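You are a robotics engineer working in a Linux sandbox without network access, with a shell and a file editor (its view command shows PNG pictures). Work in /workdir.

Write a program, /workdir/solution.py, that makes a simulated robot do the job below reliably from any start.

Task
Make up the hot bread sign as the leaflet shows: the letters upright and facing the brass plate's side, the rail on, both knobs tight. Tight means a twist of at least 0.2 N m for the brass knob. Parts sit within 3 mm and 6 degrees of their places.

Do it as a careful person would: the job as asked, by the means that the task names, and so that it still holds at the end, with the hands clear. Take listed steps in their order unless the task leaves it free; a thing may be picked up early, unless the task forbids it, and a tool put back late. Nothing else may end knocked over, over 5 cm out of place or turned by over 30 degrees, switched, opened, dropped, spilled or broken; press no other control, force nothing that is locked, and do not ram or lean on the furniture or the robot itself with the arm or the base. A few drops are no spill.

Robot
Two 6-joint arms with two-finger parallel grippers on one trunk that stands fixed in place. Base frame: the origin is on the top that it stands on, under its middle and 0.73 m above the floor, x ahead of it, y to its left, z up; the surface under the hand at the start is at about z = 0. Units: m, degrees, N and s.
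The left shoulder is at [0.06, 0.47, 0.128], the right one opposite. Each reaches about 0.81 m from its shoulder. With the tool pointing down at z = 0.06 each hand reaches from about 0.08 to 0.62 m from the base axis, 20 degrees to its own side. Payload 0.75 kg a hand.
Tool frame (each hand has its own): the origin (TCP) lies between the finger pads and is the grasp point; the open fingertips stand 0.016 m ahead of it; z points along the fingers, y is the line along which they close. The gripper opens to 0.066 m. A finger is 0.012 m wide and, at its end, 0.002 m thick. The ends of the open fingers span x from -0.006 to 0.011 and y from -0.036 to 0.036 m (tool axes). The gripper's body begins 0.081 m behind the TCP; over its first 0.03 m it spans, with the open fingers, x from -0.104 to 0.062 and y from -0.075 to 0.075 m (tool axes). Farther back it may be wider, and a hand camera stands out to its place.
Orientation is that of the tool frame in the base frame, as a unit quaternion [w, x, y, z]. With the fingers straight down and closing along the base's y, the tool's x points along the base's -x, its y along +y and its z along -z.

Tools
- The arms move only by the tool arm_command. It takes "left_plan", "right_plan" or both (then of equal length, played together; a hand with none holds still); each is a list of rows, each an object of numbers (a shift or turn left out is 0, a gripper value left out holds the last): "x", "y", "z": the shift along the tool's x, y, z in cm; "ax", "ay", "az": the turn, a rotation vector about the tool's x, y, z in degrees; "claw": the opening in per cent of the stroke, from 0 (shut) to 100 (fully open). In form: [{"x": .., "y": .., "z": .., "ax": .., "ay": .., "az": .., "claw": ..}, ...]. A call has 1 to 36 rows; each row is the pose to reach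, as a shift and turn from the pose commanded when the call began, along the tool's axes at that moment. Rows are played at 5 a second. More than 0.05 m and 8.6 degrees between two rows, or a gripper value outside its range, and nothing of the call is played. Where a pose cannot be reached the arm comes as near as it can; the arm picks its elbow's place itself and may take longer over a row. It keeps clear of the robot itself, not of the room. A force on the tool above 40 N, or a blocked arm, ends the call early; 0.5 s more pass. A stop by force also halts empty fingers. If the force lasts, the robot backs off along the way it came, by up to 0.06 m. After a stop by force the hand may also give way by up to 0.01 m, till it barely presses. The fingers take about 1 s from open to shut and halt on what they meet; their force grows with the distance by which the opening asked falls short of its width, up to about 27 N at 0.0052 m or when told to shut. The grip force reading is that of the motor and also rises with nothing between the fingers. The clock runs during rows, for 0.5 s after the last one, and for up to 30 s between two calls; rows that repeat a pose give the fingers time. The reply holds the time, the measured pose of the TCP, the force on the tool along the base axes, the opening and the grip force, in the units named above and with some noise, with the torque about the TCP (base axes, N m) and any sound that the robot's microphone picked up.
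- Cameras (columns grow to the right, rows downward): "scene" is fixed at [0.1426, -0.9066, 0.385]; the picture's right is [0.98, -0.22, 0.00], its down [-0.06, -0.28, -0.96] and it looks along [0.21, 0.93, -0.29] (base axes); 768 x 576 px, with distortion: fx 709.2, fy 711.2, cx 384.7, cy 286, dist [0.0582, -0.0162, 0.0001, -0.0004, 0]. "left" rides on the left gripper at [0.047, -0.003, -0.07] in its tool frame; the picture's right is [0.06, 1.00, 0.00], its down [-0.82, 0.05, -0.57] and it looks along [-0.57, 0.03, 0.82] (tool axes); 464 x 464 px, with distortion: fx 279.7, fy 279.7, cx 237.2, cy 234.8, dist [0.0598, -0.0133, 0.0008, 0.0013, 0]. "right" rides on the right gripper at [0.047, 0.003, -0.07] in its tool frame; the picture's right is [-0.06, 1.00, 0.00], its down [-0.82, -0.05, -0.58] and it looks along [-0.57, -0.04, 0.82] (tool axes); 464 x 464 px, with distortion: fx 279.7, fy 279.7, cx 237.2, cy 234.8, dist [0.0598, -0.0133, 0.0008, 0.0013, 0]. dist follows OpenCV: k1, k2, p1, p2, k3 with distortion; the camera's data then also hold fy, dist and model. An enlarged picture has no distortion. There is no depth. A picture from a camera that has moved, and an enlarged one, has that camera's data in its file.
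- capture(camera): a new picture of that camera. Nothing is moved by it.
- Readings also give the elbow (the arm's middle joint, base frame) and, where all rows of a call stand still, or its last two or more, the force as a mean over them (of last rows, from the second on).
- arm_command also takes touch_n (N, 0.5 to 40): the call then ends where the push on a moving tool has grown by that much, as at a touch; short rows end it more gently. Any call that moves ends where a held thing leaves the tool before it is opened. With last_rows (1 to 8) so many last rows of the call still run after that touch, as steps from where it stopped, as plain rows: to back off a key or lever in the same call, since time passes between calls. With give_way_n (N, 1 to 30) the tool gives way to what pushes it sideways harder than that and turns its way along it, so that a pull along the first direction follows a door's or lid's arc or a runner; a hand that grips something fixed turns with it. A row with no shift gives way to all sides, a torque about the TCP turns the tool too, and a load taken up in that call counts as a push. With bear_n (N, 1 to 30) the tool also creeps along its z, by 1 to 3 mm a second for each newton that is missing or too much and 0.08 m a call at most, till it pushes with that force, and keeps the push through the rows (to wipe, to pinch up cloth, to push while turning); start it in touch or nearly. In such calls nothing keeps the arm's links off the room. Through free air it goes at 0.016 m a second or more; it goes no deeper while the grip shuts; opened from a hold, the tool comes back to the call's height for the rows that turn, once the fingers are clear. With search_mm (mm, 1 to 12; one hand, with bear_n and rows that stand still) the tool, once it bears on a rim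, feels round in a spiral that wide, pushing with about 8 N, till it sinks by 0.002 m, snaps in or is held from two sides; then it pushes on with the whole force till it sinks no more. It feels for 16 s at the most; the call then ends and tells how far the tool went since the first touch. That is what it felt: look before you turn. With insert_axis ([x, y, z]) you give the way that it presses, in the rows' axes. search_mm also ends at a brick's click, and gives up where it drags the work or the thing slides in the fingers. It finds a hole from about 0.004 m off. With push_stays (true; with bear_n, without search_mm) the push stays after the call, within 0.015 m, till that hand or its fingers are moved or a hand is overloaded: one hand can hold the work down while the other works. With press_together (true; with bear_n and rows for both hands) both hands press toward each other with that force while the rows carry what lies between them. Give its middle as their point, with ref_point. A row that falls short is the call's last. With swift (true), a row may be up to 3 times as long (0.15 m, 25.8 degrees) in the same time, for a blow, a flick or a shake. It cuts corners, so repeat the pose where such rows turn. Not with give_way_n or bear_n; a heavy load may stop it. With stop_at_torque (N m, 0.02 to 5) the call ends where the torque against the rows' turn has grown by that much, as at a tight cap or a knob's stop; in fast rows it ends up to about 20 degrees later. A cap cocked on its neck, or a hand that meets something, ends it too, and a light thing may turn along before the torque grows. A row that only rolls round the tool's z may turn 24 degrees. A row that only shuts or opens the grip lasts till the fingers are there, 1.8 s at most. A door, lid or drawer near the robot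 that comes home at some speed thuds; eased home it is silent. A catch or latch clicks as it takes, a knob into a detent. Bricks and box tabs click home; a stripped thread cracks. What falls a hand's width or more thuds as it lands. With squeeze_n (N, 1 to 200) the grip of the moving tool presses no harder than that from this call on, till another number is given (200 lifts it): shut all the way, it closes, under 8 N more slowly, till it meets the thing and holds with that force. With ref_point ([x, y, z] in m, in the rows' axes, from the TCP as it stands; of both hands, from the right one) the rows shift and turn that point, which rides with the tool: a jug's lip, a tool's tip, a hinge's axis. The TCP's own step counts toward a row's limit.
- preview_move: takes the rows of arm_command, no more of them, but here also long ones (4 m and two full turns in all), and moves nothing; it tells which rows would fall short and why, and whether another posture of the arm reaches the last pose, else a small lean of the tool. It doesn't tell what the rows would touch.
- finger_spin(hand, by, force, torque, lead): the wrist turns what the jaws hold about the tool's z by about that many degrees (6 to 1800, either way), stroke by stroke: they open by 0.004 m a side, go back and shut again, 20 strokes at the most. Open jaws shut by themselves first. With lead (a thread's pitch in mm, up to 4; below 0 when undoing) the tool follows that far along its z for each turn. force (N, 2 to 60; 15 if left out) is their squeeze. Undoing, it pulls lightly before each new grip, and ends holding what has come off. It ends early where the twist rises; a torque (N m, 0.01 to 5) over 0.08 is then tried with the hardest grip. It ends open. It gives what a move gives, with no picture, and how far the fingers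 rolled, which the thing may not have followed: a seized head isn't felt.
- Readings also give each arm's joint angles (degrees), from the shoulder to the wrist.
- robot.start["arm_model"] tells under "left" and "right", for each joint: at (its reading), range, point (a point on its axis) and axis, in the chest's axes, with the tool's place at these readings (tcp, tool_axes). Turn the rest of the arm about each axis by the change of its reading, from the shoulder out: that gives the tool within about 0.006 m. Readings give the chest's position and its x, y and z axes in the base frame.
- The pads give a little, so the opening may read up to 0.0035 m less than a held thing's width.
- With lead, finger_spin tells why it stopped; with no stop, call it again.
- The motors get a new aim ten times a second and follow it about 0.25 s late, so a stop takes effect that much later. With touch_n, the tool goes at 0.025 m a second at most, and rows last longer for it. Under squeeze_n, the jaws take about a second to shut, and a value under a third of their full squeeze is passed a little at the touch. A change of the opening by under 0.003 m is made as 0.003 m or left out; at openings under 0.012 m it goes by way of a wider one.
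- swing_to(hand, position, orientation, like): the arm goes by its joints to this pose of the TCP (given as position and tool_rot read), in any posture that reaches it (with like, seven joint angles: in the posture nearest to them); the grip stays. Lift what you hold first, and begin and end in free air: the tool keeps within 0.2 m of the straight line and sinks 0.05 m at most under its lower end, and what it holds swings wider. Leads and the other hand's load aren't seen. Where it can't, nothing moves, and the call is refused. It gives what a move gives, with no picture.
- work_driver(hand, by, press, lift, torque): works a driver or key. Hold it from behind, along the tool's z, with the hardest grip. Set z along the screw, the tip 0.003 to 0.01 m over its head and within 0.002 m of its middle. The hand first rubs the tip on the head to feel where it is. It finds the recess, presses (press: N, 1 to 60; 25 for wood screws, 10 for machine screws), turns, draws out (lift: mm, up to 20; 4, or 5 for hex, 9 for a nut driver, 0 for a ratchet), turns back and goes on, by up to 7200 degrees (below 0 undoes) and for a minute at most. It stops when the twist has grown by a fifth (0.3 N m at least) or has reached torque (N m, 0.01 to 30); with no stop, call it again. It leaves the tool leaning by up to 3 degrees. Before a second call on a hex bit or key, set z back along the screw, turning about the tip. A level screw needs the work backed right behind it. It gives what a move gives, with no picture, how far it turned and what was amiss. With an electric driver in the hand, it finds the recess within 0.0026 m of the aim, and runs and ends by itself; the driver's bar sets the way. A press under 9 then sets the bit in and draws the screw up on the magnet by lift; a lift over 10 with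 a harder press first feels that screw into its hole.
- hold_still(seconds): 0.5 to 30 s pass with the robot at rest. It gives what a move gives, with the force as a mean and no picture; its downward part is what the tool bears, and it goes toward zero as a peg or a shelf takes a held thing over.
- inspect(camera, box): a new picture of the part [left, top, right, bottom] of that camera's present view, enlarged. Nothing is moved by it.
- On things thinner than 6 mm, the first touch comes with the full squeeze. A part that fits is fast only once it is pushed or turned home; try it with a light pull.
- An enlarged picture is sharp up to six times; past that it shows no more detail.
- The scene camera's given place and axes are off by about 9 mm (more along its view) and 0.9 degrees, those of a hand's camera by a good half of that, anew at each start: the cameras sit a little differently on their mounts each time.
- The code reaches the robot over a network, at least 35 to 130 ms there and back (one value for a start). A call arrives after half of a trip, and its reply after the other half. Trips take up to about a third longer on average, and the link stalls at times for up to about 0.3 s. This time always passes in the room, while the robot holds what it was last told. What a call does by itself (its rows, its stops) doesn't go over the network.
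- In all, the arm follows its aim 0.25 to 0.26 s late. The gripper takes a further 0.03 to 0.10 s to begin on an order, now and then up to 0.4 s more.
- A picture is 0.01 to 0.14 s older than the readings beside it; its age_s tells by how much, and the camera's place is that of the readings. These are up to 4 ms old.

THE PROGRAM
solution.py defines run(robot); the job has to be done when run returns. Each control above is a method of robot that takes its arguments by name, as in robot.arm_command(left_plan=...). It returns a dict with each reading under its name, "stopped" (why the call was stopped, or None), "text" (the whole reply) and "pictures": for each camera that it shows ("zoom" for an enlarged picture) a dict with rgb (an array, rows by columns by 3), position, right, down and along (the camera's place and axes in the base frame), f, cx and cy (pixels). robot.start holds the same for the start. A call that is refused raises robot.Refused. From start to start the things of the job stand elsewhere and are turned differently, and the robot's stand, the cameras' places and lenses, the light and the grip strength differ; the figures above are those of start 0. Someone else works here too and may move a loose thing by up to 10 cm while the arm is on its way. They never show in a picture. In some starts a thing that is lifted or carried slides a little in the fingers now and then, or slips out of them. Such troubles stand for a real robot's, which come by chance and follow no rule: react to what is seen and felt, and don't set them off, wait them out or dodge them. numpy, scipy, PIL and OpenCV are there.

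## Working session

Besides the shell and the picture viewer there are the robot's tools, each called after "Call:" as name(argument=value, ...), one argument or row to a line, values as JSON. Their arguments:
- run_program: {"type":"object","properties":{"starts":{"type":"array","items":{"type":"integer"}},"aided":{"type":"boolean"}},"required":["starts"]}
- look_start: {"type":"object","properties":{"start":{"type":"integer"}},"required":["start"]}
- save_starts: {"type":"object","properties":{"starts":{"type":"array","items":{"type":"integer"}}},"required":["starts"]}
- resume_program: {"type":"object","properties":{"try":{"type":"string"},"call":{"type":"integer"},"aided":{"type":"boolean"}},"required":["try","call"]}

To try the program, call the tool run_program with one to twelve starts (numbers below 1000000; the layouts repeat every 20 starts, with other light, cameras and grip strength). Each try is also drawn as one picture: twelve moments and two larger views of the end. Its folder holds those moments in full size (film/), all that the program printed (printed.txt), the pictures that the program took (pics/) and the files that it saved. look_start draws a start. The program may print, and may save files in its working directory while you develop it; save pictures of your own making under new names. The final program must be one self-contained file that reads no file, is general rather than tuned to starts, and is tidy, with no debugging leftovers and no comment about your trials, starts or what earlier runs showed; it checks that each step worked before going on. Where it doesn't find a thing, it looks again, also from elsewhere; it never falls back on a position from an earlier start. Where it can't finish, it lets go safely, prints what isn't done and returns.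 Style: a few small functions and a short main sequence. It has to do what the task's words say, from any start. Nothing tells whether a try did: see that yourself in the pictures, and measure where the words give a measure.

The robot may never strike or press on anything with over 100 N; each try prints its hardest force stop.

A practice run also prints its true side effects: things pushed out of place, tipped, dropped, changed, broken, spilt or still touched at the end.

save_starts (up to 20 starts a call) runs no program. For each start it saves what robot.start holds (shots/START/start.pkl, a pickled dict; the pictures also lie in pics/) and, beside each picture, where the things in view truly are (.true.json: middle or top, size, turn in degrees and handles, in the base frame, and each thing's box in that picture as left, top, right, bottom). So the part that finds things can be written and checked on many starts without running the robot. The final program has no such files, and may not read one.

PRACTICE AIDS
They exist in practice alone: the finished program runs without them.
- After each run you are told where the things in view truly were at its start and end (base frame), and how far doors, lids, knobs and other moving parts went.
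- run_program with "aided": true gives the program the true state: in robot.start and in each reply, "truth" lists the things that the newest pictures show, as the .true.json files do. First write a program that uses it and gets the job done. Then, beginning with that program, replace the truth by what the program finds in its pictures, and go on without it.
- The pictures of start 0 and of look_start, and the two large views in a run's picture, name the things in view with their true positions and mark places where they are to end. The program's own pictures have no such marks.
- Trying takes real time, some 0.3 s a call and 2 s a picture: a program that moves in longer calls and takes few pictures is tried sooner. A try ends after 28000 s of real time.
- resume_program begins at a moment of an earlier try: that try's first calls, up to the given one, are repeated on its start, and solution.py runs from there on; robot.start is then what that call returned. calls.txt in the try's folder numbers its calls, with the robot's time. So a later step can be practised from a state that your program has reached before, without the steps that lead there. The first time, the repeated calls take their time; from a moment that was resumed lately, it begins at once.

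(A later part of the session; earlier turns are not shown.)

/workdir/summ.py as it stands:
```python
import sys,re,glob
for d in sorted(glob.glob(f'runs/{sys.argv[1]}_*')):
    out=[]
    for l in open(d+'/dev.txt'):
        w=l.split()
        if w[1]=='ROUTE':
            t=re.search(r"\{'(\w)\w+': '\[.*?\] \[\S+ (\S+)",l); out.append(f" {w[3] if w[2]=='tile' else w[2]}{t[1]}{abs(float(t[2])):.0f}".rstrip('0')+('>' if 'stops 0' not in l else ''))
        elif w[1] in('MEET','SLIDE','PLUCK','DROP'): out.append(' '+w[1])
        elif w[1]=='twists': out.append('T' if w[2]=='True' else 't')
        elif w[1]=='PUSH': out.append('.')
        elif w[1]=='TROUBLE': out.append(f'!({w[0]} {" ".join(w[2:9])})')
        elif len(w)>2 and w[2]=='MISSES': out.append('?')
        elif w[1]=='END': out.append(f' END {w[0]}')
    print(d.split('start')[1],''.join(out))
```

```bash
cd /workdir && cat src/p1_math.py && cat src/dev.py src/log.py && cat replay.py build.sh
```

```text
"""Makes up the hot bread sign: nine letter tiles, the rail, two knobs.

The hand cameras fit the known outlines of the parts. One Kalman filter turns these fits into the
places of the parts and the errors of both arms, and every grip and every seat is steered by it.
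"""
from collections import Counter, namedtuple
from contextlib import suppress
from functools import lru_cache
from itertools import permutations, product

import cv2
import numpy as np
from scipy.spatial import ConvexHull
from scipy.spatial.transform import Rotation

rad, deg, norm, inv = np.radians, np.degrees, np.linalg.norm, np.linalg.inv
MM = 0.001


class Trouble(Exception):
    """A step did not go as planned."""


# ---------------------------------------------------------------- poses

def pose(p=(0, 0, 0), r=(0, 0, 0)):
    T, r = np.eye(4), np.asarray(r, float)
    T[:3, :3] = r if r.ndim == 2 else cv2.Rodrigues(r)[0]
    T[:3, 3] = p
    return T


def shift(x=0.0, y=0.0, z=0.0):
    """A shift in mm."""
    return pose(np.array([x, y, z]) * MM)


def turn(x=0.0, y=0.0, z=0.0):
    """A turn in degrees."""
    return pose(r=rad([x, y, z]))


def apply(T, points):
    return np.asarray(points) @ T[:3, :3].T + T[:3, 3]


def rotvec(T):
    return Rotation.from_matrix(T[:3, :3]).as_rotvec()


def twist(x):
    """The pose reached by the small screw motion x (shift, then rotation vector)."""
    return pose(pose(r=x[3:] / 2)[:3, :3] @ x[:3], x[3:])


def untwist(T):
    r = rotvec(T)
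    return np.r_[pose(r=-r / 2)[:3, :3] @ T[:3, 3], r]


def between(A, B, part):
    D = inv(A) @ B
    return A @ pose(D[:3, 3] * part, rotvec(D) * part)


def downward(x, y, z, yaw, tilt=0):
    """Tool pose with the fingers down and the camera looking toward yaw; tilt swings the fingers that way."""
    return shift(x, y, z) @ turn(z=yaw) @ turn(y=180 - tilt)


def heading(T):
    return deg(np.arctan2(T[1, 0], T[0, 0]))


def rolled(T, like):
    """The pose T, turned about a level axis until the same side is up as in the other pose."""
    axis = np.cross(like[2, :3], T[2, :3])
    return T @ pose(r=axis / (norm(axis) + 1e-9) * np.arctan2(norm(axis), like[2, :3] @ T[2, :3]))


def spread(mm, degrees):
    """Covariance of a pose from its standard deviations."""
    return np.diag(np.r_[np.broadcast_to(mm, 3) * MM, rad(np.broadcast_to(degrees, 3))] ** 2)


def carried(T, cov):
    """Rewrites the covariance of a pose from the frame T into the frame that T is given in."""
    R = T[:3, :3]
    A = np.block([[R, np.cross(T[:3, 3], R.T).T], [np.zeros((3, 3)), R]])
    return A @ cov @ A.T


# ---------------------------------------------------------------- kinematics

SIDE = {"left": 1, "right": -1}
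ELBOW, FOREARM, HAND = np.array([0.05955, 0, 0.3]), 0.3, 0.1997
UPPER, CRANK, STRETCH = norm(ELBOW), np.arctan2(ELBOW[0], ELBOW[2]), 0.602


def shoulder(side):
    return np.array([0.06, 0.47 * SIDE[side], 0.128])


def forward(side, q):
    return (pose(shoulder(side), (0, 0, q[0])) @ pose(r=(0, q[1], 0)) @ pose(ELBOW, (0, q[2], 0))
            @ pose((FOREARM, 0, 0), (q[3], 0, 0)) @ pose(r=(0, q[4] + np.pi / 2, 0))
            @ pose((0, 0, HAND), (0, 0, q[5])))


def wrist(side, T):
    return T[:3, 3] - HAND * T[:3, 2] - shoulder(side)


def inverse(side, T, most=UPPER + FOREARM - 1e-6):
    """Joint angles for a tool pose; the wrist comes no farther from the shoulder than the most given."""
    w = wrist(side, T)
    d = np.clip(norm(w), 0.05, most)
    waist = np.arctan2(w[1], w[0])
    lean = np.arctan2(norm(w[:2]), w[2]) - np.arccos((UPPER**2 + d**2 - FOREARM**2) / (2 * UPPER * d)) - CRANK
    bend = np.arccos((d**2 - UPPER**2 - FOREARM**2) / (2 * UPPER * FOREARM)) + CRANK - np.pi / 2
    R = pose(r=(0, -lean - bend, 0)) @ pose(r=(0, 0, -waist)) @ T
    return np.array([waist, lean, bend, np.arctan2(R[1, 2], -R[2, 2]), np.arccos(np.clip(R[0, 2], -1, 1)),
                     np.arctan2(R[0, 1], -R[0, 0])])


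def gravity(q):
    """Rough torque (N m) of the arm's own weight on each joint."""
    hand = 0.5 * (np.cos(q[1] + q[2]) * np.cos(q[4]) - np.sin(q[1] + q[2]) * np.sin(q[4]) * np.cos(q[3]))
    fore = 2.96 * np.cos(q[1] + q[2]) + hand
    return np.array([0, 5.6 * np.sin(q[1] + CRANK) + fore, fore, -0.5 * np.sin(q[3]) * np.sin(q[4]), hand, 0])


# ---------------------------------------------------------------- estimation

class Unknown:
    """Six uncertain numbers: a pose, or one value for each joint."""

    def __init__(self, value):
        self.value = value

    def move(self, x):
        self.value = self.value @ twist(x) if self.value.ndim == 2 else self.value + x


class Belief:
    """Kalman filter over a changing set of unknowns."""

    def __init__(self):
        self.items, self.cov = [], np.zeros((0, 0))

    def rows(self, item):
        k = 6 * self.items.index(item)
        return slice(k, k + 6)

    def loosen(self, item, cov):
        if item not in self.items:
            self.items.append(item)
            self.cov = np.pad(self.cov, (0, 6))
        self.cov[self.rows(item), self.rows(item)] += cov

    def fix(self, item):
        if item in self.items:
            self.cov = np.delete(np.delete(self.cov, self.rows(item), 0), self.rows(item), 1)
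            self.items.remove(item)

    def checkpoint(self):
        """Gives a function that brings the belief back to what it is now."""
        items, values, cov = list(self.items), [item.value for item in self.items], self.cov.copy()

        def undo():
            self.items, self.cov = list(items), cov.copy()
            for item, value in zip(items, values):
                item.value = value

        return undo

    def fade(self, item, keep, cov):
        """Forgets a part of what is known about a small pose error."""
        item.value = twist(keep * untwist(item.value))
        self.cov[self.rows(item)] *= keep
        self.cov[:, self.rows(item)] *= keep
        self.loosen(item, (1 - keep**2) * cov)

    def slope(self, model):
        back, columns = inv(model()), []
        for item, x in product(self.items, np.eye(6) * 1e-5):
            kept = item.value
            item.move(x)
            D = model() @ back
            columns.append(np.r_[D[:3, 3], D[2, 1], D[0, 2], D[1, 0]] / 1e-5)
            item.value = kept
        return np.array(columns).T

    def correct(self, model, J, fitted, information):
        """Takes over a pose that was fitted with this belief as its prior."""
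        S = J @ self.cov @ J.T + 1e-12 * np.eye(6)
        gain = self.cov @ J.T @ inv(S)
        for _ in range(3):
            x = gain @ untwist(fitted @ inv(model()))
            for item in self.items:
                item.move(x[self.rows(item)])
        self.cov -= gain @ (S - inv(inv(S) + information)) @ gain.T
        self.cov = (self.cov + self.cov.T) / 2


# DEV ----------------------------------------------------------------
import os, sys, warnings; warnings.filterwarnings("ignore", "Gimbal")
np.set_printoptions(precision=2, suppress=True, linewidth=200)
DEV = dict(robot=None, k=0, out='.', f=None, fits=[], reply=None)
def say(*a):
    if DEV['f'] is None: DEV['f'] = open(DEV['out'] + '/dev.txt', 'w')
    print(DEV['robot'].n, ' '.join(' '.join(map(str, a)).split()).replace('[ ', '['), file=DEV['f'], flush=True)
def fmt(T): return f"{(T[:3, 3] * 1000).round(1)} {Rotation.from_matrix(T[:3, :3]).as_euler('xyz', True).round(1)}"
def force(arm): return DEV['reply'][arm.side + '_force']
def overlay(view, T, E, k=2):
    if not hasattr(view, 'img'):
        view.img = cv2.resize((255 * (view.rgb[:, :, ::-1] / 255).clip(0, 1) ** 0.7).astype(np.uint8), None, fx=k, fy=k, interpolation=cv2.INTER_CUBIC)
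        cs = cv2.findContours(cv2.resize(view.clear, None, fx=k, fy=k), cv2.RETR_LIST, cv2.CHAIN_APPROX_SIMPLE)[0]
        cv2.drawContours(view.img, cs, -1, (255, 128, 0), 1)
    px = view.project(T, E[:, :3]); ok = view.shows(px)
    if ok.sum() > 1:
        h, n, w = view.match(T, E[ok], 2); good = (w > .3) & (norm(h - px[ok], axis=1) < 1.2)
        for (u, v), g in zip((px[ok] + 0.5) * k - 0.5, good): cv2.circle(view.img, (int(round(u)), int(round(v))), 1, (0, 255, 0) if g else (0, 0, 255), -1)
    cv2.imwrite(f"{DEV['out']}/f{getattr(view, 'n', DEV['robot'].n):03d}.jpg", view.img, [1, 80])
_measure = World.measure
def measure(self, view, model, outline, scatter=None):
    t = _time.time(); prior = model(); fit, accept = _measure(self, view, model, outline, scatter)
    DEV['fits'].append(f"{fit.share:.2f}/{fit.count}")
    def acc(*a):
        if DEV.get('quiet'): return accept(*a)
        DEV['fits'].append('d' + fmt(inv(prior) @ twist(fit.x) @ prior)); accept(); overlay(view, model(), outline(model()))
    return fit, acc
World.measure = measure
_sees = World.sees
def sees(self, view, thing, *a, **k):
    DEV['fits'] = []; r = _sees(self, view, thing, *a, **k)
    if not r: T = inv(view.camera()) @ thing.pose(); overlay(view, T, self.outline(thing, T))
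    say(view.arm.side[0], 'sees' if r else 'MISSES', thing.name, *DEV['fits'], '->', fmt(thing.place.value))
    return r
World.sees = sees
_call = Rig.call
def call(self, control, **k):
    r = DEV['reply'] = _call(self, control, **k)
    extra = {a: b for a, b in r.items() if not a.startswith(('left_', 'right_', 'chest', 'left joints', 'right joints')) and a not in ('t', 'text', 'pictures', 'truth', 'arm_model') and b is not None}
    if extra: say('REPLY', extra)
    return r
Rig.call = call
def _trouble(self, *a): Exception.__init__(self, *a); say('TROUBLE', *a)
Trouble.__init__ = _trouble
def calib(arm): say('calib', arm.side, deg(arm.offset.value), deg(arm.flex.value), fmt(arm.mount.value), 'play', fmt(arm.play.value))
_follow = Rig.follow
def follow(self, *a, **k):
    try: _follow(self, *a, **k)
    except Trouble as e:
        if not (hasattr(type(DEV['robot']), 'replay') and str(e).endswith('None')): raise
Rig.follow = follow
_squared = squared_up
def squared_up(view, face, size):
    im = _squared(view, face, size); DEV['k'] += 1
    cv2.imwrite(f"{DEV['out']}/p{DEV['robot'].n:03d}_{DEV['k']:02d}_{size[0]}.png", im[..., ::-1].astype(np.uint8)); return im
_lay = lay
def lay(*a):
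    f = _lay(*a); DEV.setdefault('laid', []).append((sum((x.share - .5) * x.count for x in f), [f'{x.share:.2f}/{x.count}' for x in f])); return f
_recognise = recognise
def recognise(world, thing, place, views, **k):
    DEV['laid'] = []; DEV['quiet'] = True; r = _recognise(world, thing, place, views, **k); DEV['quiet'] = False
    if r and len(views) > 1:
        for v in views: T = inv(v.camera()) @ thing.pose(); overlay(v, T, world.outline(thing, T))
    say('recognise', thing.name, len(views), r, *max(DEV['laid'])[1], fmt(thing.pose() if thing.known() else place[0])); return r
_look = World.look
def look(self, *a):
    v = _look(self, *a); v.n = DEV['robot'].n; return v
World.look = look
_route = route
def route(world, part):
    t = _time.process_time(); r = _route(world, part)
    if r: say('ROUTE', part.name, getattr(part, 'letter', ''), 'from', fmt(part.pose()), 'stops', r[2], 'to', fmt(r[1]), {k: fmt(g) for k, g in r[0].items()}, round(_time.process_time() - t, 1))
    return r
_meeting = meeting
def meeting(world, part):
    t = _time.process_time(); r = _meeting(world, part)
    if r: say('MEET', part.name, fmt(part.pose()), {k: (fmt(g), deg(inverse(k, r[2] @ g)).round()) for k, g in (r[0] | r[1]).items()}, fmt(r[2]), round(_time.process_time() - t, 1))
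    return r
_slide = slide
def slide(world, part):
    r = _slide(world, part)
    if r: say('SLIDE', part.name, fmt(part.pose()), {k: fmt(g) for k, g in r[0].items()}, fmt(r[1]))
    return r
_way_out = way_out
def way_out(world, part):
    r = _way_out(world, part)
    if r: say('PLUCK', part.name, fmt(part.pose()), {k: fmt(part.pose() @ g) for k, g in r[0].items()})
    return r
_stroke = stroke
def stroke(rig, arm):
    DEV['tw'] = []; r = _stroke(rig, arm); say('twists', any(t > TIGHT for t in r), DEV.pop('tw'), arm.width); return r
_move = Rig.move
def move(self, arms, T, step=20, **k):
    _move(self, arms, T, step, **k)
    if 'push' in k: say('PUSH', [(arm.miss(T), force(arm)) for arm in arms])
Rig.move = move
_settle = Rig.settle
def settle(self, arms, T, within, **k):
    n = DEV['robot'].n; _settle(self, arms, T, within, **k); say('settle', DEV['robot'].n - n, [arm.miss(T) for arm in arms])
Rig.settle = settle
_roll = Rig.roll
def roll(self, arm, d):
    _roll(self, arm, d); DEV.setdefault('tw', []).append(round(arm.torque * 100))
Rig.roll = roll
_let_go = let_go
def let_go(world, arms, *a, **k):
    say('let go at', fmt(inv(world.base.pose()) @ arms[0].tip()) if world.base.known() else '', [(arm.width, force(arm)) for arm in arms], DEV.pop('tw', '')); _let_go(world, arms, *a, **k)
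_read_rack = read_rack
def read_rack(world, rack):
    _read_rack(world, rack); say('LETTERS', [t.letter for t in world.tiles if t.holder is rack])
    if rack is world.racks[1]:
        for t in world.things[1:9]: say('FOUND', t.name, fmt(t.pose()) if t.known() else None)
_run = run
def run(robot):
    DEV['robot'] = robot if hasattr(type(robot), 'replay') else Logged(robot)
    t = _time.time(); c = _time.process_time()
    try: _run(DEV['robot'])
    finally: say('END real', round(_time.time() - t), 'cpu', round(_time.process_time() - c))
_seen_from = seen_from
def seen_from(world, thing, side):
    r = _seen_from(world, thing, side); say('SIDE', thing.name, side, r, DEV['fits'][-1:]); return r
import pickle, time as _time
class Logged:
    def __init__(s, robot):
        s.r = robot; s.start = robot.start; s.Refused = robot.Refused; s.n = 0
        s.f = open('log.pkl', 'wb'); s.put('start', {}, robot.start)
    def put(s, name, kw, r):
        q = dict(r); q['pictures'] = {c: {k: (v if k != 'rgb' else cv2.imencode('.png', v)[1]) for k, v in p.items()} for c, p in r.get('pictures', {}).items()}
        pickle.dump((s.n, name, kw, q), s.f); s.f.flush()
    def note(s, name, **kw):
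        pickle.dump((s.n, name, kw, {}), s.f); s.f.flush()
    def __getattr__(s, name):
        def call(**kw):
            s.n += 1
            r = getattr(s.r, name)(**kw)
            s.put(name, kw, r)
            return r
        return call
import sys,os,shutil,importlib.util
from util import *
class Done(BaseException): pass
class Replay:
    replay=True
    class Refused(Exception): pass
    def __init__(s,d,last=10**9):
        s.L=[e for e in load(d) if e[3]]; s.i=0; s.n=0; s.start=s.get(0); s.last=last
    def get(s,i):
        e=s.L[i]; r=dict(e[3]); r['pictures']={c:pic(e,c) for c in r['pictures']}; s.n=e[0]; return r
    def note(s,*a,**k): pass
    def __getattr__(s,name):
        def call(**kw):
            if s.i+1>=len(s.L) or s.n>=s.last: raise Done
            if name in('capture','inspect'):
                s.i+=1
                while s.L[s.i][1]!=name:
                    s.i+=1
                    if s.i>=len(s.L): raise Done
                if s.L[s.i][2]['camera']!=kw['camera']: print('diverged at',s.n); raise Done
            elif s.L[s.i+1][1]==name: s.i+=1
            else: return s.get(max(i for i in range(s.i+1) if 'left_width' in s.L[i][3]))
            return s.get(s.i)
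        return call
def module(path):
    sp=importlib.util.spec_from_file_location('sol',path); m=importlib.util.module_from_spec(sp); sp.loader.exec_module(m); return m
def go(m,d,last=10**9,out='/tmp/rp'):
    shutil.rmtree(out,ignore_errors=True); os.makedirs(out); m.DEV.update(out=out,f=None,k=0)
    try: m.run(Replay(d,last))
    except Done: pass
if __name__=='__main__':
    go(module('/workdir/solution.py'),sys.argv[1],int(sys.argv[2]) if len(sys.argv)>2 else 10**9)
#!/bin/bash
# build.sh [experiment]  -> dev solution.py ; build.sh final -> clean
cd /workdir
if [ "$1" = final ]; then cat src/p[0-9]_*.py > solution.py
else cat src/p[0-9]_*.py src/log.py ${1:+src/$1.py} src/dev.py > solution.py; fi
python3 -c "import solution"
```

```bash
cd /workdir && cat src/p3_arm.py src/p5_plan.py
```

```text
# ---------------------------------------------------------------- arms

STROKE = 0.066
STIFFNESS = np.array([43, 265, 227, 78, 37, 10.4])
PLAY = spread(1, 0.25)
RANGE = rad([(-173, -102, -86, -173, -103, -173), (173, 69, 87, 173, 125, 173)])


def home(side):
    return downward(260, 490 * SIDE[side], 300, 0)


class Arm:
    """One arm: where its tool truly is, and which aims take it to a wanted pose."""

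    def __init__(self, side, belief):
        self.side, self.belief = side, belief
        self.offset, self.flex = Unknown(np.zeros(6)), Unknown(np.zeros(6))
        self.stand, self.play, self.mount, self.grip = (Unknown(np.eye(4)) for _ in range(4))
        belief.loosen(self.stand, carried(pose(shoulder(side)), spread(2, 0.3)))
        belief.loosen(self.offset, np.diag(rad([1.3, 1.0, 1.3, 2.5, 2.5, 3.5]) ** 2))
        belief.loosen(self.flex, np.diag(rad([0.01, 0.08, 0.2, 0.5, 0.5, 0.01]) ** 2))
        belief.loosen(self.play, PLAY)
        belief.loosen(self.mount, spread((3.5, 3.5, 7), 0.4))
        self.q = self.width = self.torque = self.aim = self.goal = self.lens = self.load = None
        self.knows_fingers = False
        self.drive, self.trim, self.push = np.zeros(6), np.zeros((2, 6)), np.zeros(3)

    def pose(self, q=None):
        q = self.q if q is None else q
        bent = q + self.offset.value + self.flex.value * gravity(q)
        return self.stand.value @ forward(self.side, bent) @ self.play.value

    def tip(self):
        """The pose of the part that the hand holds or is about to take; without one, that of the tool."""
        return self.pose() @ self.grip.value

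    def joints(self, T):
        """The readings at which the tip truly has this pose, as far as the joints go."""
        tool = inv(self.stand.value) @ T @ inv(self.play.value @ self.grip.value)
        q = inverse(self.side, tool, STRETCH) - self.offset.value
        return (q - self.flex.value * gravity(q)).clip(*RANGE)

    def read(self, reply):
        w, x, y, z = reply[self.side + "_tool_rot"]
        q = inverse(self.side, pose(reply[self.side + "_position"], Rotation.from_quat([x, y, z, w]).as_matrix()))
        if self.q is not None:
            self.belief.fade(self.play, np.exp(-norm(q - self.q)), PLAY)
        self.q, self.width = q, reply[self.side + "_width"]
        self.torque = -forward(self.side, q)[:3, 2] @ reply[self.side + "_wrist_torque"]

    def lead(self, q):
        """How far the aim has to lie beyond q to make up for sag and for friction."""
        load = gravity(q)
        sag = rad([0, 0.17, 0.45, 0, 0, 0]) + rad([0, 0.195, 0, 0.5, 0.8, 0]) * load
        friction = rad([0.13, 0.58, 0.4, 0.14, 0.18, 0.22]) + rad([0, 0.1, 0, 0, 0, 0]) * np.abs(load)
        return friction * self.drive - sag + (self.trim * np.clip([self.drive, -self.drive], 0, 1)).sum(0)

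    def aims(self, path, push=(0, 0, 0)):
        """Poses to command so that the joints follow this path while the fingertips come to push so hard (N)."""
        tips = [apply(forward(self.side, self.q + d), (0, 0, 0.04)) for d in np.eye(7, 6) * 1e-5]
        give = (np.array(tips[:6]) - tips[6]) / 1e-5 / STIFFNESS[:, None]
        self.drive, self.goal, out = np.zeros(6), self.q, []
        for q, force in zip(path, np.linspace(self.push, push, len(path) + 1)[1:]):
            self.drive, self.goal, self.push = (self.drive + (q - self.goal) / rad(0.08)).clip(-1, 1), q, force
            out.append(forward(self.side, q + self.lead(q) + give @ force))
        return out

    def learn(self):
        """Corrects the lead by what the last move through free air fell short."""
        short = (self.goal - self.q).clip(-0.01, 0.01)
        self.trim += 0.15 * short * np.array([self.drive > 0.9, self.drive < -0.9])

    def way(self, T):
        """How far the tool has to go to bring the tip to T, with turns counted in."""
        D = inv(self.pose()) @ T @ inv(self.grip.value)
        return max(norm(D[:3, 3]), 0.2 * norm(rotvec(D)))

    def miss(self, T):
        """How many mm the part is off the pose T just beyond the fingertips, along the axes of T."""
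        point = apply(inv(self.grip.value), (0, 0, 0.03))
        return (apply(inv(T) @ self.tip(), point) - point) / MM


def as_row(D, r=None):
    r = rotvec(D) if r is None else r
    return dict(zip(("x", "y", "z", "ax", "ay", "az"), map(float, [*D[:3, 3] * 100, *deg(r)])))


def row_length(D):
    """A move as a multiple of the longest row allowed."""
    only_rolls = np.allclose(D[:3, 2:], np.eye(4)[:3, 2:], atol=1e-9)
    return max(norm(D[:3, 3]) / 0.049, norm(rotvec(D)) / rad(23 if only_rolls else 8.4))


def subdivided(steps):
    """Puts rows in between so that no hand's row is too long; each step holds one pose for each hand."""
    out = []
    for before, after in zip(steps, steps[1:]):
        count = int(max(row_length(inv(A) @ B) for A, B in zip(before, after))) + 1
        out += [[between(A, B, (k + 1) / count) for A, B in zip(before, after)] for k in range(count)]
    return out


class Rig:
    """Both arms and the calls that move them."""

    def __init__(self, robot, belief):
        self.robot = robot
        self.arms = [Arm(side, belief) for side in SIDE]
        self.call(lambda: robot.start)
        for arm in self.arms:
            self.swing(arm, home(arm.side))

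    def call(self, control, **arguments):
        try:
            reply = control(**arguments)
        except self.robot.Refused as refusal:
            raise Trouble(f"a call was refused: {refusal}") from None
        for arm in self.arms:
            arm.read(reply)
        return reply

    def swing(self, arm, T):
        """Commands a pose of the tool outright, with the elbow up."""
        q = inverse(arm.side, T, STRETCH)
        [arm.aim] = arm.aims([q])
        x, y, z, w = Rotation.from_matrix(arm.aim[:3, :3]).as_quat().tolist()
        a, s = deg(q).tolist(), -SIDE[arm.side]
        try:
            self.call(self.robot.swing_to, hand=arm.side, position=arm.aim[:3, 3].tolist(),
                      orientation=[w, x, y, z], like=[s * a[0], a[1], 0, a[2] + 90, s * a[3], a[4], s * a[5]])
        except Trouble:
            [arm.aim] = arm.aims([arm.q])

    def anchor(self, arms):
        """Commands the present poses anew: rows count from the commanded pose and their errors add up."""
        for arm in arms:
            self.swing(arm, forward(arm.side, arm.q))

    def follow(self, paths, opening=None, push=None, **options):
        """Plays one joint path for each arm given. With push, even a nil one, the hands may be in touch."""
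        count = max(map(len, paths.values()))
        aims = [[arm.aim] + arm.aims(path + path[-1:] * (count - len(path)), (0, 0, 0) if push is None else push)
                for arm, path in paths.items()]
        rows = subdivided(list(zip(*aims)))
        claw = {} if opening is None else {"claw": float(100 * opening / STROKE)}
        for k in range(0, len(rows), 36):
            for i, arm in enumerate(paths):
                options[arm.side + "_plan"] = [as_row(inv(arm.aim) @ row[i]) | claw for row in rows[k:k + 36]]
                arm.aim = rows[k:k + 36][-1][i]
            stopped = self.call(self.robot.arm_command, **options)["stopped"]
            if stopped:
                break
        if stopped or any(np.abs(arm.goal - arm.q).max() > rad(6) for arm in paths):
            self.anchor(paths)
            raise Trouble(f"the arm fell short: {stopped}")
        for arm in paths if push is None else ():
            arm.learn()

    def glide(self, goals, step, **options):
        count = int(max(arm.way(T) for arm, T in goals.items()) / (step * MM)) + 1
        self.follow({arm: [arm.joints(between(arm.tip(), T, (k + 1) / count)) for k in range(count)]
                     for arm, T in goals.items()}, **options)

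    def move(self, arms, T, step=20, **options):
        """Takes the tip of each arm straight to T, in rows of so many mm."""
        self.glide(dict.fromkeys(arms, T), step, **options)

    def trace(self, arms, poses, **options):
        self.follow({arm: [arm.joints(T) for T in poses] for arm in arms}, **options)

    def lift(self, arms, by, step=20, **options):
        self.glide({arm: by @ arm.tip() for arm in arms}, step, **options)

    def back(self, arms, mm, T=None, **options):
        """Draws each hand back along its fingers, from where it is or from where its tip would be at T."""
        self.glide({arm: pose(-mm * MM * arm.pose()[:3, 2]) @ (arm.tip() if T is None else T) for arm in arms},
                   15, **options)

    def sweep(self, arm, T, **options):
        """Takes the tip to T by turning every joint about evenly, without a dip on the way."""
        end = arm.joints(T)
        count = int(norm((end - arm.q) * (1.5, 1.3, 1, 1, 1, 1)) / rad(7)) + 2
        path = np.array([forward(arm.side, q) for q in np.linspace(arm.q, end, count)])
        path[:, 2, 3] = np.linspace(path[0, 2, 3], path[-1, 2, 3], count)
        self.follow({arm: [inverse(arm.side, P) for P in path[1:]]}, **options)
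        self.anchor([arm])

    def clears_body(self, arm, T):
        """Asks whether the tool may go in to T, with a little to spare, without meeting the robot itself."""
        T = between(pose(T[:3, 3]), pose(shoulder(arm.side)), 0.03) @ shift(z=-5) @ pose(r=T[:3, :3])
        before, there = (arm.joints(T @ shift(z=z) @ arm.grip.value) for z in (-150, 0))
        rows, last = [], np.zeros(3)
        for q in (*np.linspace(arm.q, before, 5), there):
            D = inv(arm.aim) @ forward(arm.side, q)
            last = min(rotvec(D), rotvec(D) * (1 - 2 * np.pi / (norm(rotvec(D)) + 1e-9)), key=lambda r: norm(r - last))
            rows.append(as_row(D, last))
        return "fall short" not in self.robot.preview_move(**{arm.side + "_plan": rows})["text"]

    def settle(self, arms, T, within, tries=5):
        """Moves until each tip is within so many mm of T."""
        for _ in range(tries):
            off = [arm for arm in arms if norm(arm.miss(T) / within) > 1 or arm.way(T) > 0.005]
            if off:
                self.move(off, T, step=8)
            if any(norm(arm.miss(T)) > 10 for arm in off):
                raise Trouble("something is in the way")

    def stay(self, arms, push=(0, 0, 0), **options):
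        self.follow({arm: [arm.q] * 4 for arm in arms}, push=push, **options)

    def roll(self, arm, degrees):
        """Rolls the wrist alone."""
        rows = [{"az": float(a)} for a in np.linspace(0, degrees, int(abs(degrees) / 23.5) + 2)[1:]]
        arm.aim = arm.aim @ turn(z=degrees)
        stopped = self.call(self.robot.arm_command, **{arm.side + "_plan": rows})["stopped"]
        if stopped:
            self.anchor([arm])
            raise Trouble(f"the wrist was stopped: {stopped}")


# ---------------------------------------------------------------- planning

LIMITS = rad([(-115, -85, -88, -150, -95, -165), (115, 66, 80, 150, 120, 165)])


def excess(value, easy, most):
    """A cost that is nil up to the easy value, one at the most that will do and endless beyond."""
    part = np.maximum((value - easy) / (most - easy), 0)
    return np.where(part > 1, np.inf, part**2)


def span(part, grip):
    """The part's width between the fingers."""
    return round(float(part.shape.size[np.abs(grip[:3, 1]).argmax()]), 3)


def opening_for(part, grip):
    return min(span(part, grip) + 0.018, 0.038)


def clearance(shape, T, obstacles):
    gaps = [0.05]
    for other, place in obstacles.items():
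        D = inv(place) @ T
        if norm(apply(D, shape.middle) - other.shape.middle) < (norm(shape.size) + norm(other.shape.size)) / 2:
            gaps.append(other.shape.gaps(apply(D, shape.points)).min())
            gaps.append(shape.gaps(apply(inv(D), other.shape.points)).min())
    return min(gaps)


def strain(side, T, obstacles, opening=STROKE, lift=np.eye(4)):
    """How awkward a tool pose is; endless where it is out of reach or too near something."""
    cost = excess(max(norm(wrist(side, T)), norm(wrist(side, lift @ T))), 0.51, 0.572)
    cost += excess(apply(T, PALM)[:, 2].min(), 0.03, 0.008) + 6 * (1 + T[2, 2])
    if cost < np.inf:
        cost += excess(inverse(side, T), 0.6 * LIMITS, LIMITS).sum()
    if cost < np.inf:
        cost += excess(clearance(hand_shape(opening), T, obstacles), 0.02, 0.0015)
    return float(cost)


def effort(part, hold, T, obstacles):
    """The strain of holding a part at T."""
    return sum(strain(side, T @ grip, obstacles, opening_for(part, grip), part.lift) for side, grip in hold.items())


def picking_effort(world, part, hold, obstacles):
    """The effort of a hold where the part lies. One that has failed, or leaves the fingers little play, counts more."""
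    cost = effort(part, hold, part.pose(), obstacles) + sum(hold is failed for failed in part.failed_holds)
    cost += 3 * any(span(part, grip) > 0.03 for grip in hold.values())
    for arm in world.rig.arms:
        near = cost < np.inf and arm.side in hold and norm(part.centre() - shoulder(arm.side)) < 0.26
        if near and not world.rig.clears_body(arm, part.pose() @ hold[arm.side]):
            return np.inf
    return cost


def free_spots(part, obstacles, rests):
    """Poses on the table between the arms in which the part may be put down, each with a cost."""
    spots = []
    places = np.array(list(product(range(90, 440, 15), range(-150, 151, 15), [0]))) * MM
    far = np.max([norm(places - shoulder(side), axis=1) for side in SIDE], axis=0)
    for yaw, rest in product(ANY_YAW, rests):
        T = turn(z=yaw) @ rest
        points = places[:, None] + apply(T, part.shape.points[::3])
        room = np.min([other.shape.gaps(apply(inv(P), points)).min(1) for other, P in obstacles.items()], axis=0)
        costs = excess(room, 0.04, 0.008) + 2 * far
        for _ in range(6):
            k = costs.argmin()
            spots.append((costs[k], pose(places[k]) @ T))
            costs[norm(places - places[k], axis=1) < 0.04] = np.inf
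    return spots


def cheapest(options, extra):
    """Of options that begin with a cost, the best one once extra(option) is added to that; None if none will do."""
    best, least = None, np.inf
    for option in sorted(options, key=lambda option: option[0]):
        cost = option[0] + extra(option) if option[0] < least else np.inf
        if cost < least:
            best, least = (cost, *option[1:]), cost
    return best


def ways_to(part, holds, goals, obstacles):
    """For each hold that gets the part to one of the goals: the cost, the hold and the best goal."""
    found = [(hold, cheapest(goals, lambda goal: effort(part, hold, goal[1], obstacles))) for hold in holds]
    return [(goal[0], hold, goal[1]) for hold, goal in found if goal]


def route(world, part):
    """How to hold the part and where to take it next: to one of its seats, or else to a stop on the way there."""
    obstacles = world.poses(but=part)
    ways = ways_to(part, part.seating_holds, [(0, world.base.pose() @ seat) for seat in part.seats], obstacles)
    for stops in range(3):
        way = cheapest(ways, lambda way: picking_effort(world, part, way[1], obstacles))
        if way:
            return way[1], way[2], stops
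        onward = [(cost, T, cheapest(ways, lambda way: effort(part, way[1], T, obstacles)))
                  for cost, T in free_spots(part, obstacles, part.rests[:1]) if cost < np.inf]
        ways = ways_to(part, part.holds, [(cost + way[0], T) for cost, T, way in onward if way], obstacles)
    return None


def meeting(world, part):
    """How one hand picks up a part that is not upright, how the other takes it over, and where."""
    obstacles, options = world.poses(but=part), []
    places = [shift(x, 0, 235) @ turn(x=roll) @ turn(z=yaw)
              for x, roll, yaw in product((250, 290), (-90, -45, 45, 90), range(0, 360, 90 if part.tumbles else 180))]
    for (first, second), (giver, taker) in product(part.handovers * int(part.pose()[2, 2] < 0.8), permutations(SIDE)):
        cost = picking_effort(world, part, {giver: first}, obstacles)
        options += [(cost, {giver: first}, {taker: second}, T) for T in places]
    best = cheapest(options, lambda option: effort(part, option[1] | option[2], option[3], obstacles))
    return best and best[1:]


def slide(world, part):
    """How to hold a part that is hemmed in, and where to slide it along the table so that it can be lifted."""
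    obstacles, start, goals = world.poses(but=part), part.pose(), []
    least = min(clearance(part.shape, start, obstacles), 0.008) - 0.002
    holds = part.holds + part.righting_holds()
    for along, across in product(range(-180, 181, 60), (-60, -15, 0, 15, 60)):
        T = pose(apply(turn(z=heading(start)), (along * MM, across * MM, 0))) @ start
        gaps = [clearance(part.shape, between(start, T, k / 6), obstacles) for k in range(1, 7)]
        if min(gaps) > least and part.centre()[2] < 0.02:
            goals.append((min(effort(part, hold, T, obstacles) for hold in holds) - 20 * np.mean(gaps), T))
    ways = ways_to(part, part.dragging_holds, goals, obstacles)
    best = cheapest(ways, lambda way: picking_effort(world, part, way[1], obstacles))
    return best and best[1:]


def way_out(world, part):
    """How to lift a small part out of a tight place, however it lies."""
    obstacles = world.poses(but=part)
    best = cheapest([(0, hold) for hold in part.plucking_holds()],
                    lambda option: picking_effort(world, part, option[1], obstacles))
    return best and best[1:]


# ---------------------------------------------------------------- getting about

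def raised(arm, T):
    """The tip pose T, lifted as far as it takes to pass over everything and drawn in to stay within reach."""
    tool = T @ inv(arm.grip.value)
    tool[2, 3] = max(tool[2, 3], 0.15 if isinstance(arm.load, Knob) else 0.195)
    return forward(arm.side, inverse(arm.side, tool, 0.57)) @ arm.grip.value


def fly(rig, arm, T, **options):
    if arm.way(raised(arm, arm.tip())) > 0.02:
        rig.move([arm], raised(arm, arm.tip()), step=25)
    rig.sweep(arm, raised(arm, T), **options)


def park(rig, but=()):
    for arm in rig.arms:
        T = home(arm.side) @ arm.grip.value
        if arm not in but and arm.way(T) > 0.05:
            fly(rig, arm, T)


def gaze(world, point, yaws, arms=None, height=400, slants=range(6, 60, 10), off_axis=16, cost=lambda eye: 0):
    """Takes a picture of a point, looking toward one of the yaws at one of the slants; None if no hand can."""
    obstacles, options = {thing: T for thing, T in world.poses().items() if not isinstance(thing.holder, Arm)}, []
    for arm, yaw, slant in product(arms or world.rig.arms, yaws, slants):
        eye = pose((*point[:2], height * MM)) @ turn(z=yaw) @ shift(x=(point[2] / MM - height) * np.tan(rad(slant)))
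        T = eye @ downward(0, 0, 0, 0, slant - off_axis) @ shift(-47, 0, 70)
        options.append((cost(eye[:3, 3]) + arm.way(T @ arm.grip.value), arm, T))
    best = cheapest(options, lambda option: strain(option[1].side, option[2], obstacles))
    if best is None:
        return None
    _, arm, T = best
    park(world.rig, but=[arm])
    fly(world.rig, arm, T @ arm.grip.value, opening=None if arm.load else STROKE)
    return world.look(arm)
```

```bash
cd /workdir && python3 summ.py 050; grep -n "RACK_SEATS\|STROKES\|^WORD" -A3 src/p2_shapes.py | head -60; ls runs | tail -30; cat t_shade.py | head -60
```

```text
405 !(102 some letters were not found)!(148 some letters were not found)!(192 some letters were not found)!(241 some letters were not found)!(285 some letters were not found)!(329 some letters were not found)!(378 some letters were not found)!(422 some letters were not found)!(468 some letters were not found)!(515 some letters were not found)!(559 some letters were not found)!(603 some letters were not found)!(603 too many setbacks) END 610
406  Pr>?. Pl.. Ãr>??. Ãl.. Or>??. Ol.. Ql12?.. Ur12??.. Er.. Nl>?. Nr.. Tl>????. Tr.. El>??. Er.. raill.. knobr..tttttttTT knobl..tttttttTT END 1042
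407  Pr>?. Pl.. Ãr>??. Ãl... Or>??. Ol.. Ql>. Ql.. Ur22??.. Er12?.. Nl.. Tl12?.. El12?.. raill.. knobr..tttttttTT knobl..tttttttT END 986
408  Pr>?. Pl.. Ãr>??. Ãl.. Or>??. Ol... Ql?.. Ur22??.. Er22.. Nl??.. Tl12?.. El12??.... raill.. knobr..tttttttT knobl..tttttttTT END 995
409  Pr22?.. Ãr12?.. Or12??.. Ql12?.. Ur??.. Er.. Nl>??. Nr.. Tl>????. Tr.. El>???. Er.. raill.. knobr..tttttttTTT knobl..tttttttTT END 952
410  Pr>?. Pr.. Ãr>??. Ãr.. Or>??. Ol.. Ql>. Ql.. Ur>??. Ul.. El12???.. Nl.. Tl????.. Er>. El.. MEET?!(580 the rail is no longer where it). MEET!(611 the arm fell short: stopped in row) MEET?. raill.. knobr..tttttttT knobl..tttttttTT END 1106
411  Pr>?. Pl.. Ãr>??. Ãl.. Or>??. Ol.. Ql>. Ql.. Ur22??.. Er22?.. Nl?.. Tl12??.. El>??. Er.. raill.. knobr?!(592 the knob is no longer where it)?? knobr..tttttttTTT knobl..tttttttTtTT END 1058
413  Pr>?. Pl.. Ãr22?.. Or12??.. Ql12?.... Ur??.. Er.. Nl>. Nr.. Tl>???. Tr.. El>??. Er.. raill.. knobr..tttttttT knobl..tttttttTT END 1011
414  Pr>?. Pl.. Ãr>??. Ãl.. Or22??... Ql12?.. Ur???.. Er.. Nl>?. Nr.. Tl>??. Tr.. El>??. Er.. SLIDE. MEET?. raill.. knobr..tttttttTT knobl25>. knobl..tttttttT END 1103
415  Pr>?. Pl.. Ãr>??. Ãl.. Or22??.. Ql>. Ql.. Ur??.. Er.. Nl22.. Tl>???. Tr.. El12>???. Er.. raill.. knobr..tttttttT knobl..tttttttTT END 1003
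417  Pr>?. Pl.. Ãr>??. Ãl12.. Or22??.. Ql>. Ql.. Ur??.. Er.. Nl12... Tl22???.... El>??. Er.. raill.. knobr..tttttttT knobl..tttttttTtT END 1048
418  Pr>???. Pl.. Ãr>????. Ãl.. Or22??.. Ql?.. Ur??.. Er.. Nl22.. Tl>???. Tr.. El>??. Er.. raill.. knobr..tttttttT knobl2>. knobl..tttttttTtT END 978
84:WORD = "PÃOQUENTE"
85-SLOT_X = [36 * (k - 4) + (11 if k > 2 else -11) for k in range(9)]
86:RACK_SEATS = [(x, y, z) for y, z in ((-30, 6), (30, 26)) for x in (-46, 0, 46)]
87-POST_X, BASE_TOP, SLOT_FLOOR, POST_SHOULDER, RAIL_TOP, POST_TIP, REST_TOP = 192, 28, 16, 69.5, 85.5, 96.5, 18
88-
89-# The letters as lines of x, z pairs.
90:STROKES = {"A": [(-8, -11, 0, 13, 8, -11), (-5, -4, 5, -4)], "F": [(8, 11, -8, 11, -8, -11), (-8, 0, 5, 0)],
91-           "N": [(-8, -11, -8, 11, 8, -11, 8, 11)], "P": [(-8, -11, -8, 11, 4, 11, 8, 5, 4, -1, -8, -1)],
92-           "O": [(0, 11, 6, 8, 9, 0, 6, -8, 0, -11, -6, -8, -9, 0, -6, 8, 0, 11)],
93-           "T": [(-8, 11, 8, 11), (0, 11, 0, -11)], "U": [(-8, 11, -8, -5, -4, -11, 4, -11, 8, -5, 8, 11)]}
94:STROKES |= {letter: STROKES[like] + [line] for letter, like, line in (
95-    ("Ã", "A", (-6, 16, -2, 18, 2, 16, 6, 18)), ("E", "F", (-8, -11, 8, -11)), ("Q", "O", (2, -4, 10, -13)),
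96-    ("R", "P", (1, -1, 8, -12)))}
97-
046_start286
046_start304
046_start310
046_start316
046_start331
047_start152
047_start192
048_start152
049_start152
049_start187
049_start228
049_start241
049_start304
049_start316
049_start400
049_start401
049_start402
049_start403
050_start405
050_start406
050_start407
050_start408
050_start409
050_start410
050_start411
050_start413
050_start414
050_start415
050_start417
050_start418
import sys,re,glob,os,types,pickle
from replay import *
from multiprocessing import Pool
def job(d):
    m=types.ModuleType('sol'); exec(open(d+'/solution.py').read(),m.__dict__); m.overlay=lambda *a,**k:None
    R=[]; sees0=m.World.sees
    def sees(w,view,thing):
        if thing is w.base and w.tiles_in(thing):
            T=m.inv(view.camera())@thing.pose(); eye=m.inv(T)[:3,3]
            a=w.fit(view,thing)[0]
            E0=E=m.BASE.edges
            for t in w.tiles_in(thing): E=E[t.shape.gaps(m.apply(m.inv(t.place.value),E[:,:3]))>.002]
            m.BASE.edges=E; b=w.fit(view,thing)[0]; m.BASE.edges=E0
            R.append((d,view.n,eye[2],a.share,a.count,b.share,b.count,getattr(view.arm.load,'name',''),w.rail.holder is w.base,np.abs(a.x-b.x)[:3].max()*1000))
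        return sees0(w,view,thing)
    m.World.sees=sees
    go(m,d,out='/tmp/sh/'+d[5:]); return R
if __name__=='__main__':
    D=sorted(sum((glob.glob(f'runs/{g}*') for g in sys.argv[1].split(',')),[]))
    with Pool(2) as P: R=sum(P.map(job,D,1),[])
    pickle.dump(R,open('/tmp/sh.pkl','wb'))
    for on in (False,True):
      for near in (True,False):
        A=np.array([r[3:7]+(r[9],) for r in R if r[8]==on and (r[2]<.25)==near and r[4]>r[6]>0])
        print(on,near,len(A),np.percentile(A[:,0],(0,5,25,50)),np.percentile(A[:,2],(0,5,25,50)),'marks hit',((A[:,0]*A[:,1]-A[:,2]*A[:,3]).sum()/(A[:,1]-A[:,3]).sum()).round(2),np.percentile(A[:,4],(50,90,100)))
    for r in R:
        if r[8] and (r[4]!=r[6] or r[3]<.7): print(r[0][5:],r[1],'%.2f  %.2f/%d -> %.2f/%d %s'%r[2:8])
```

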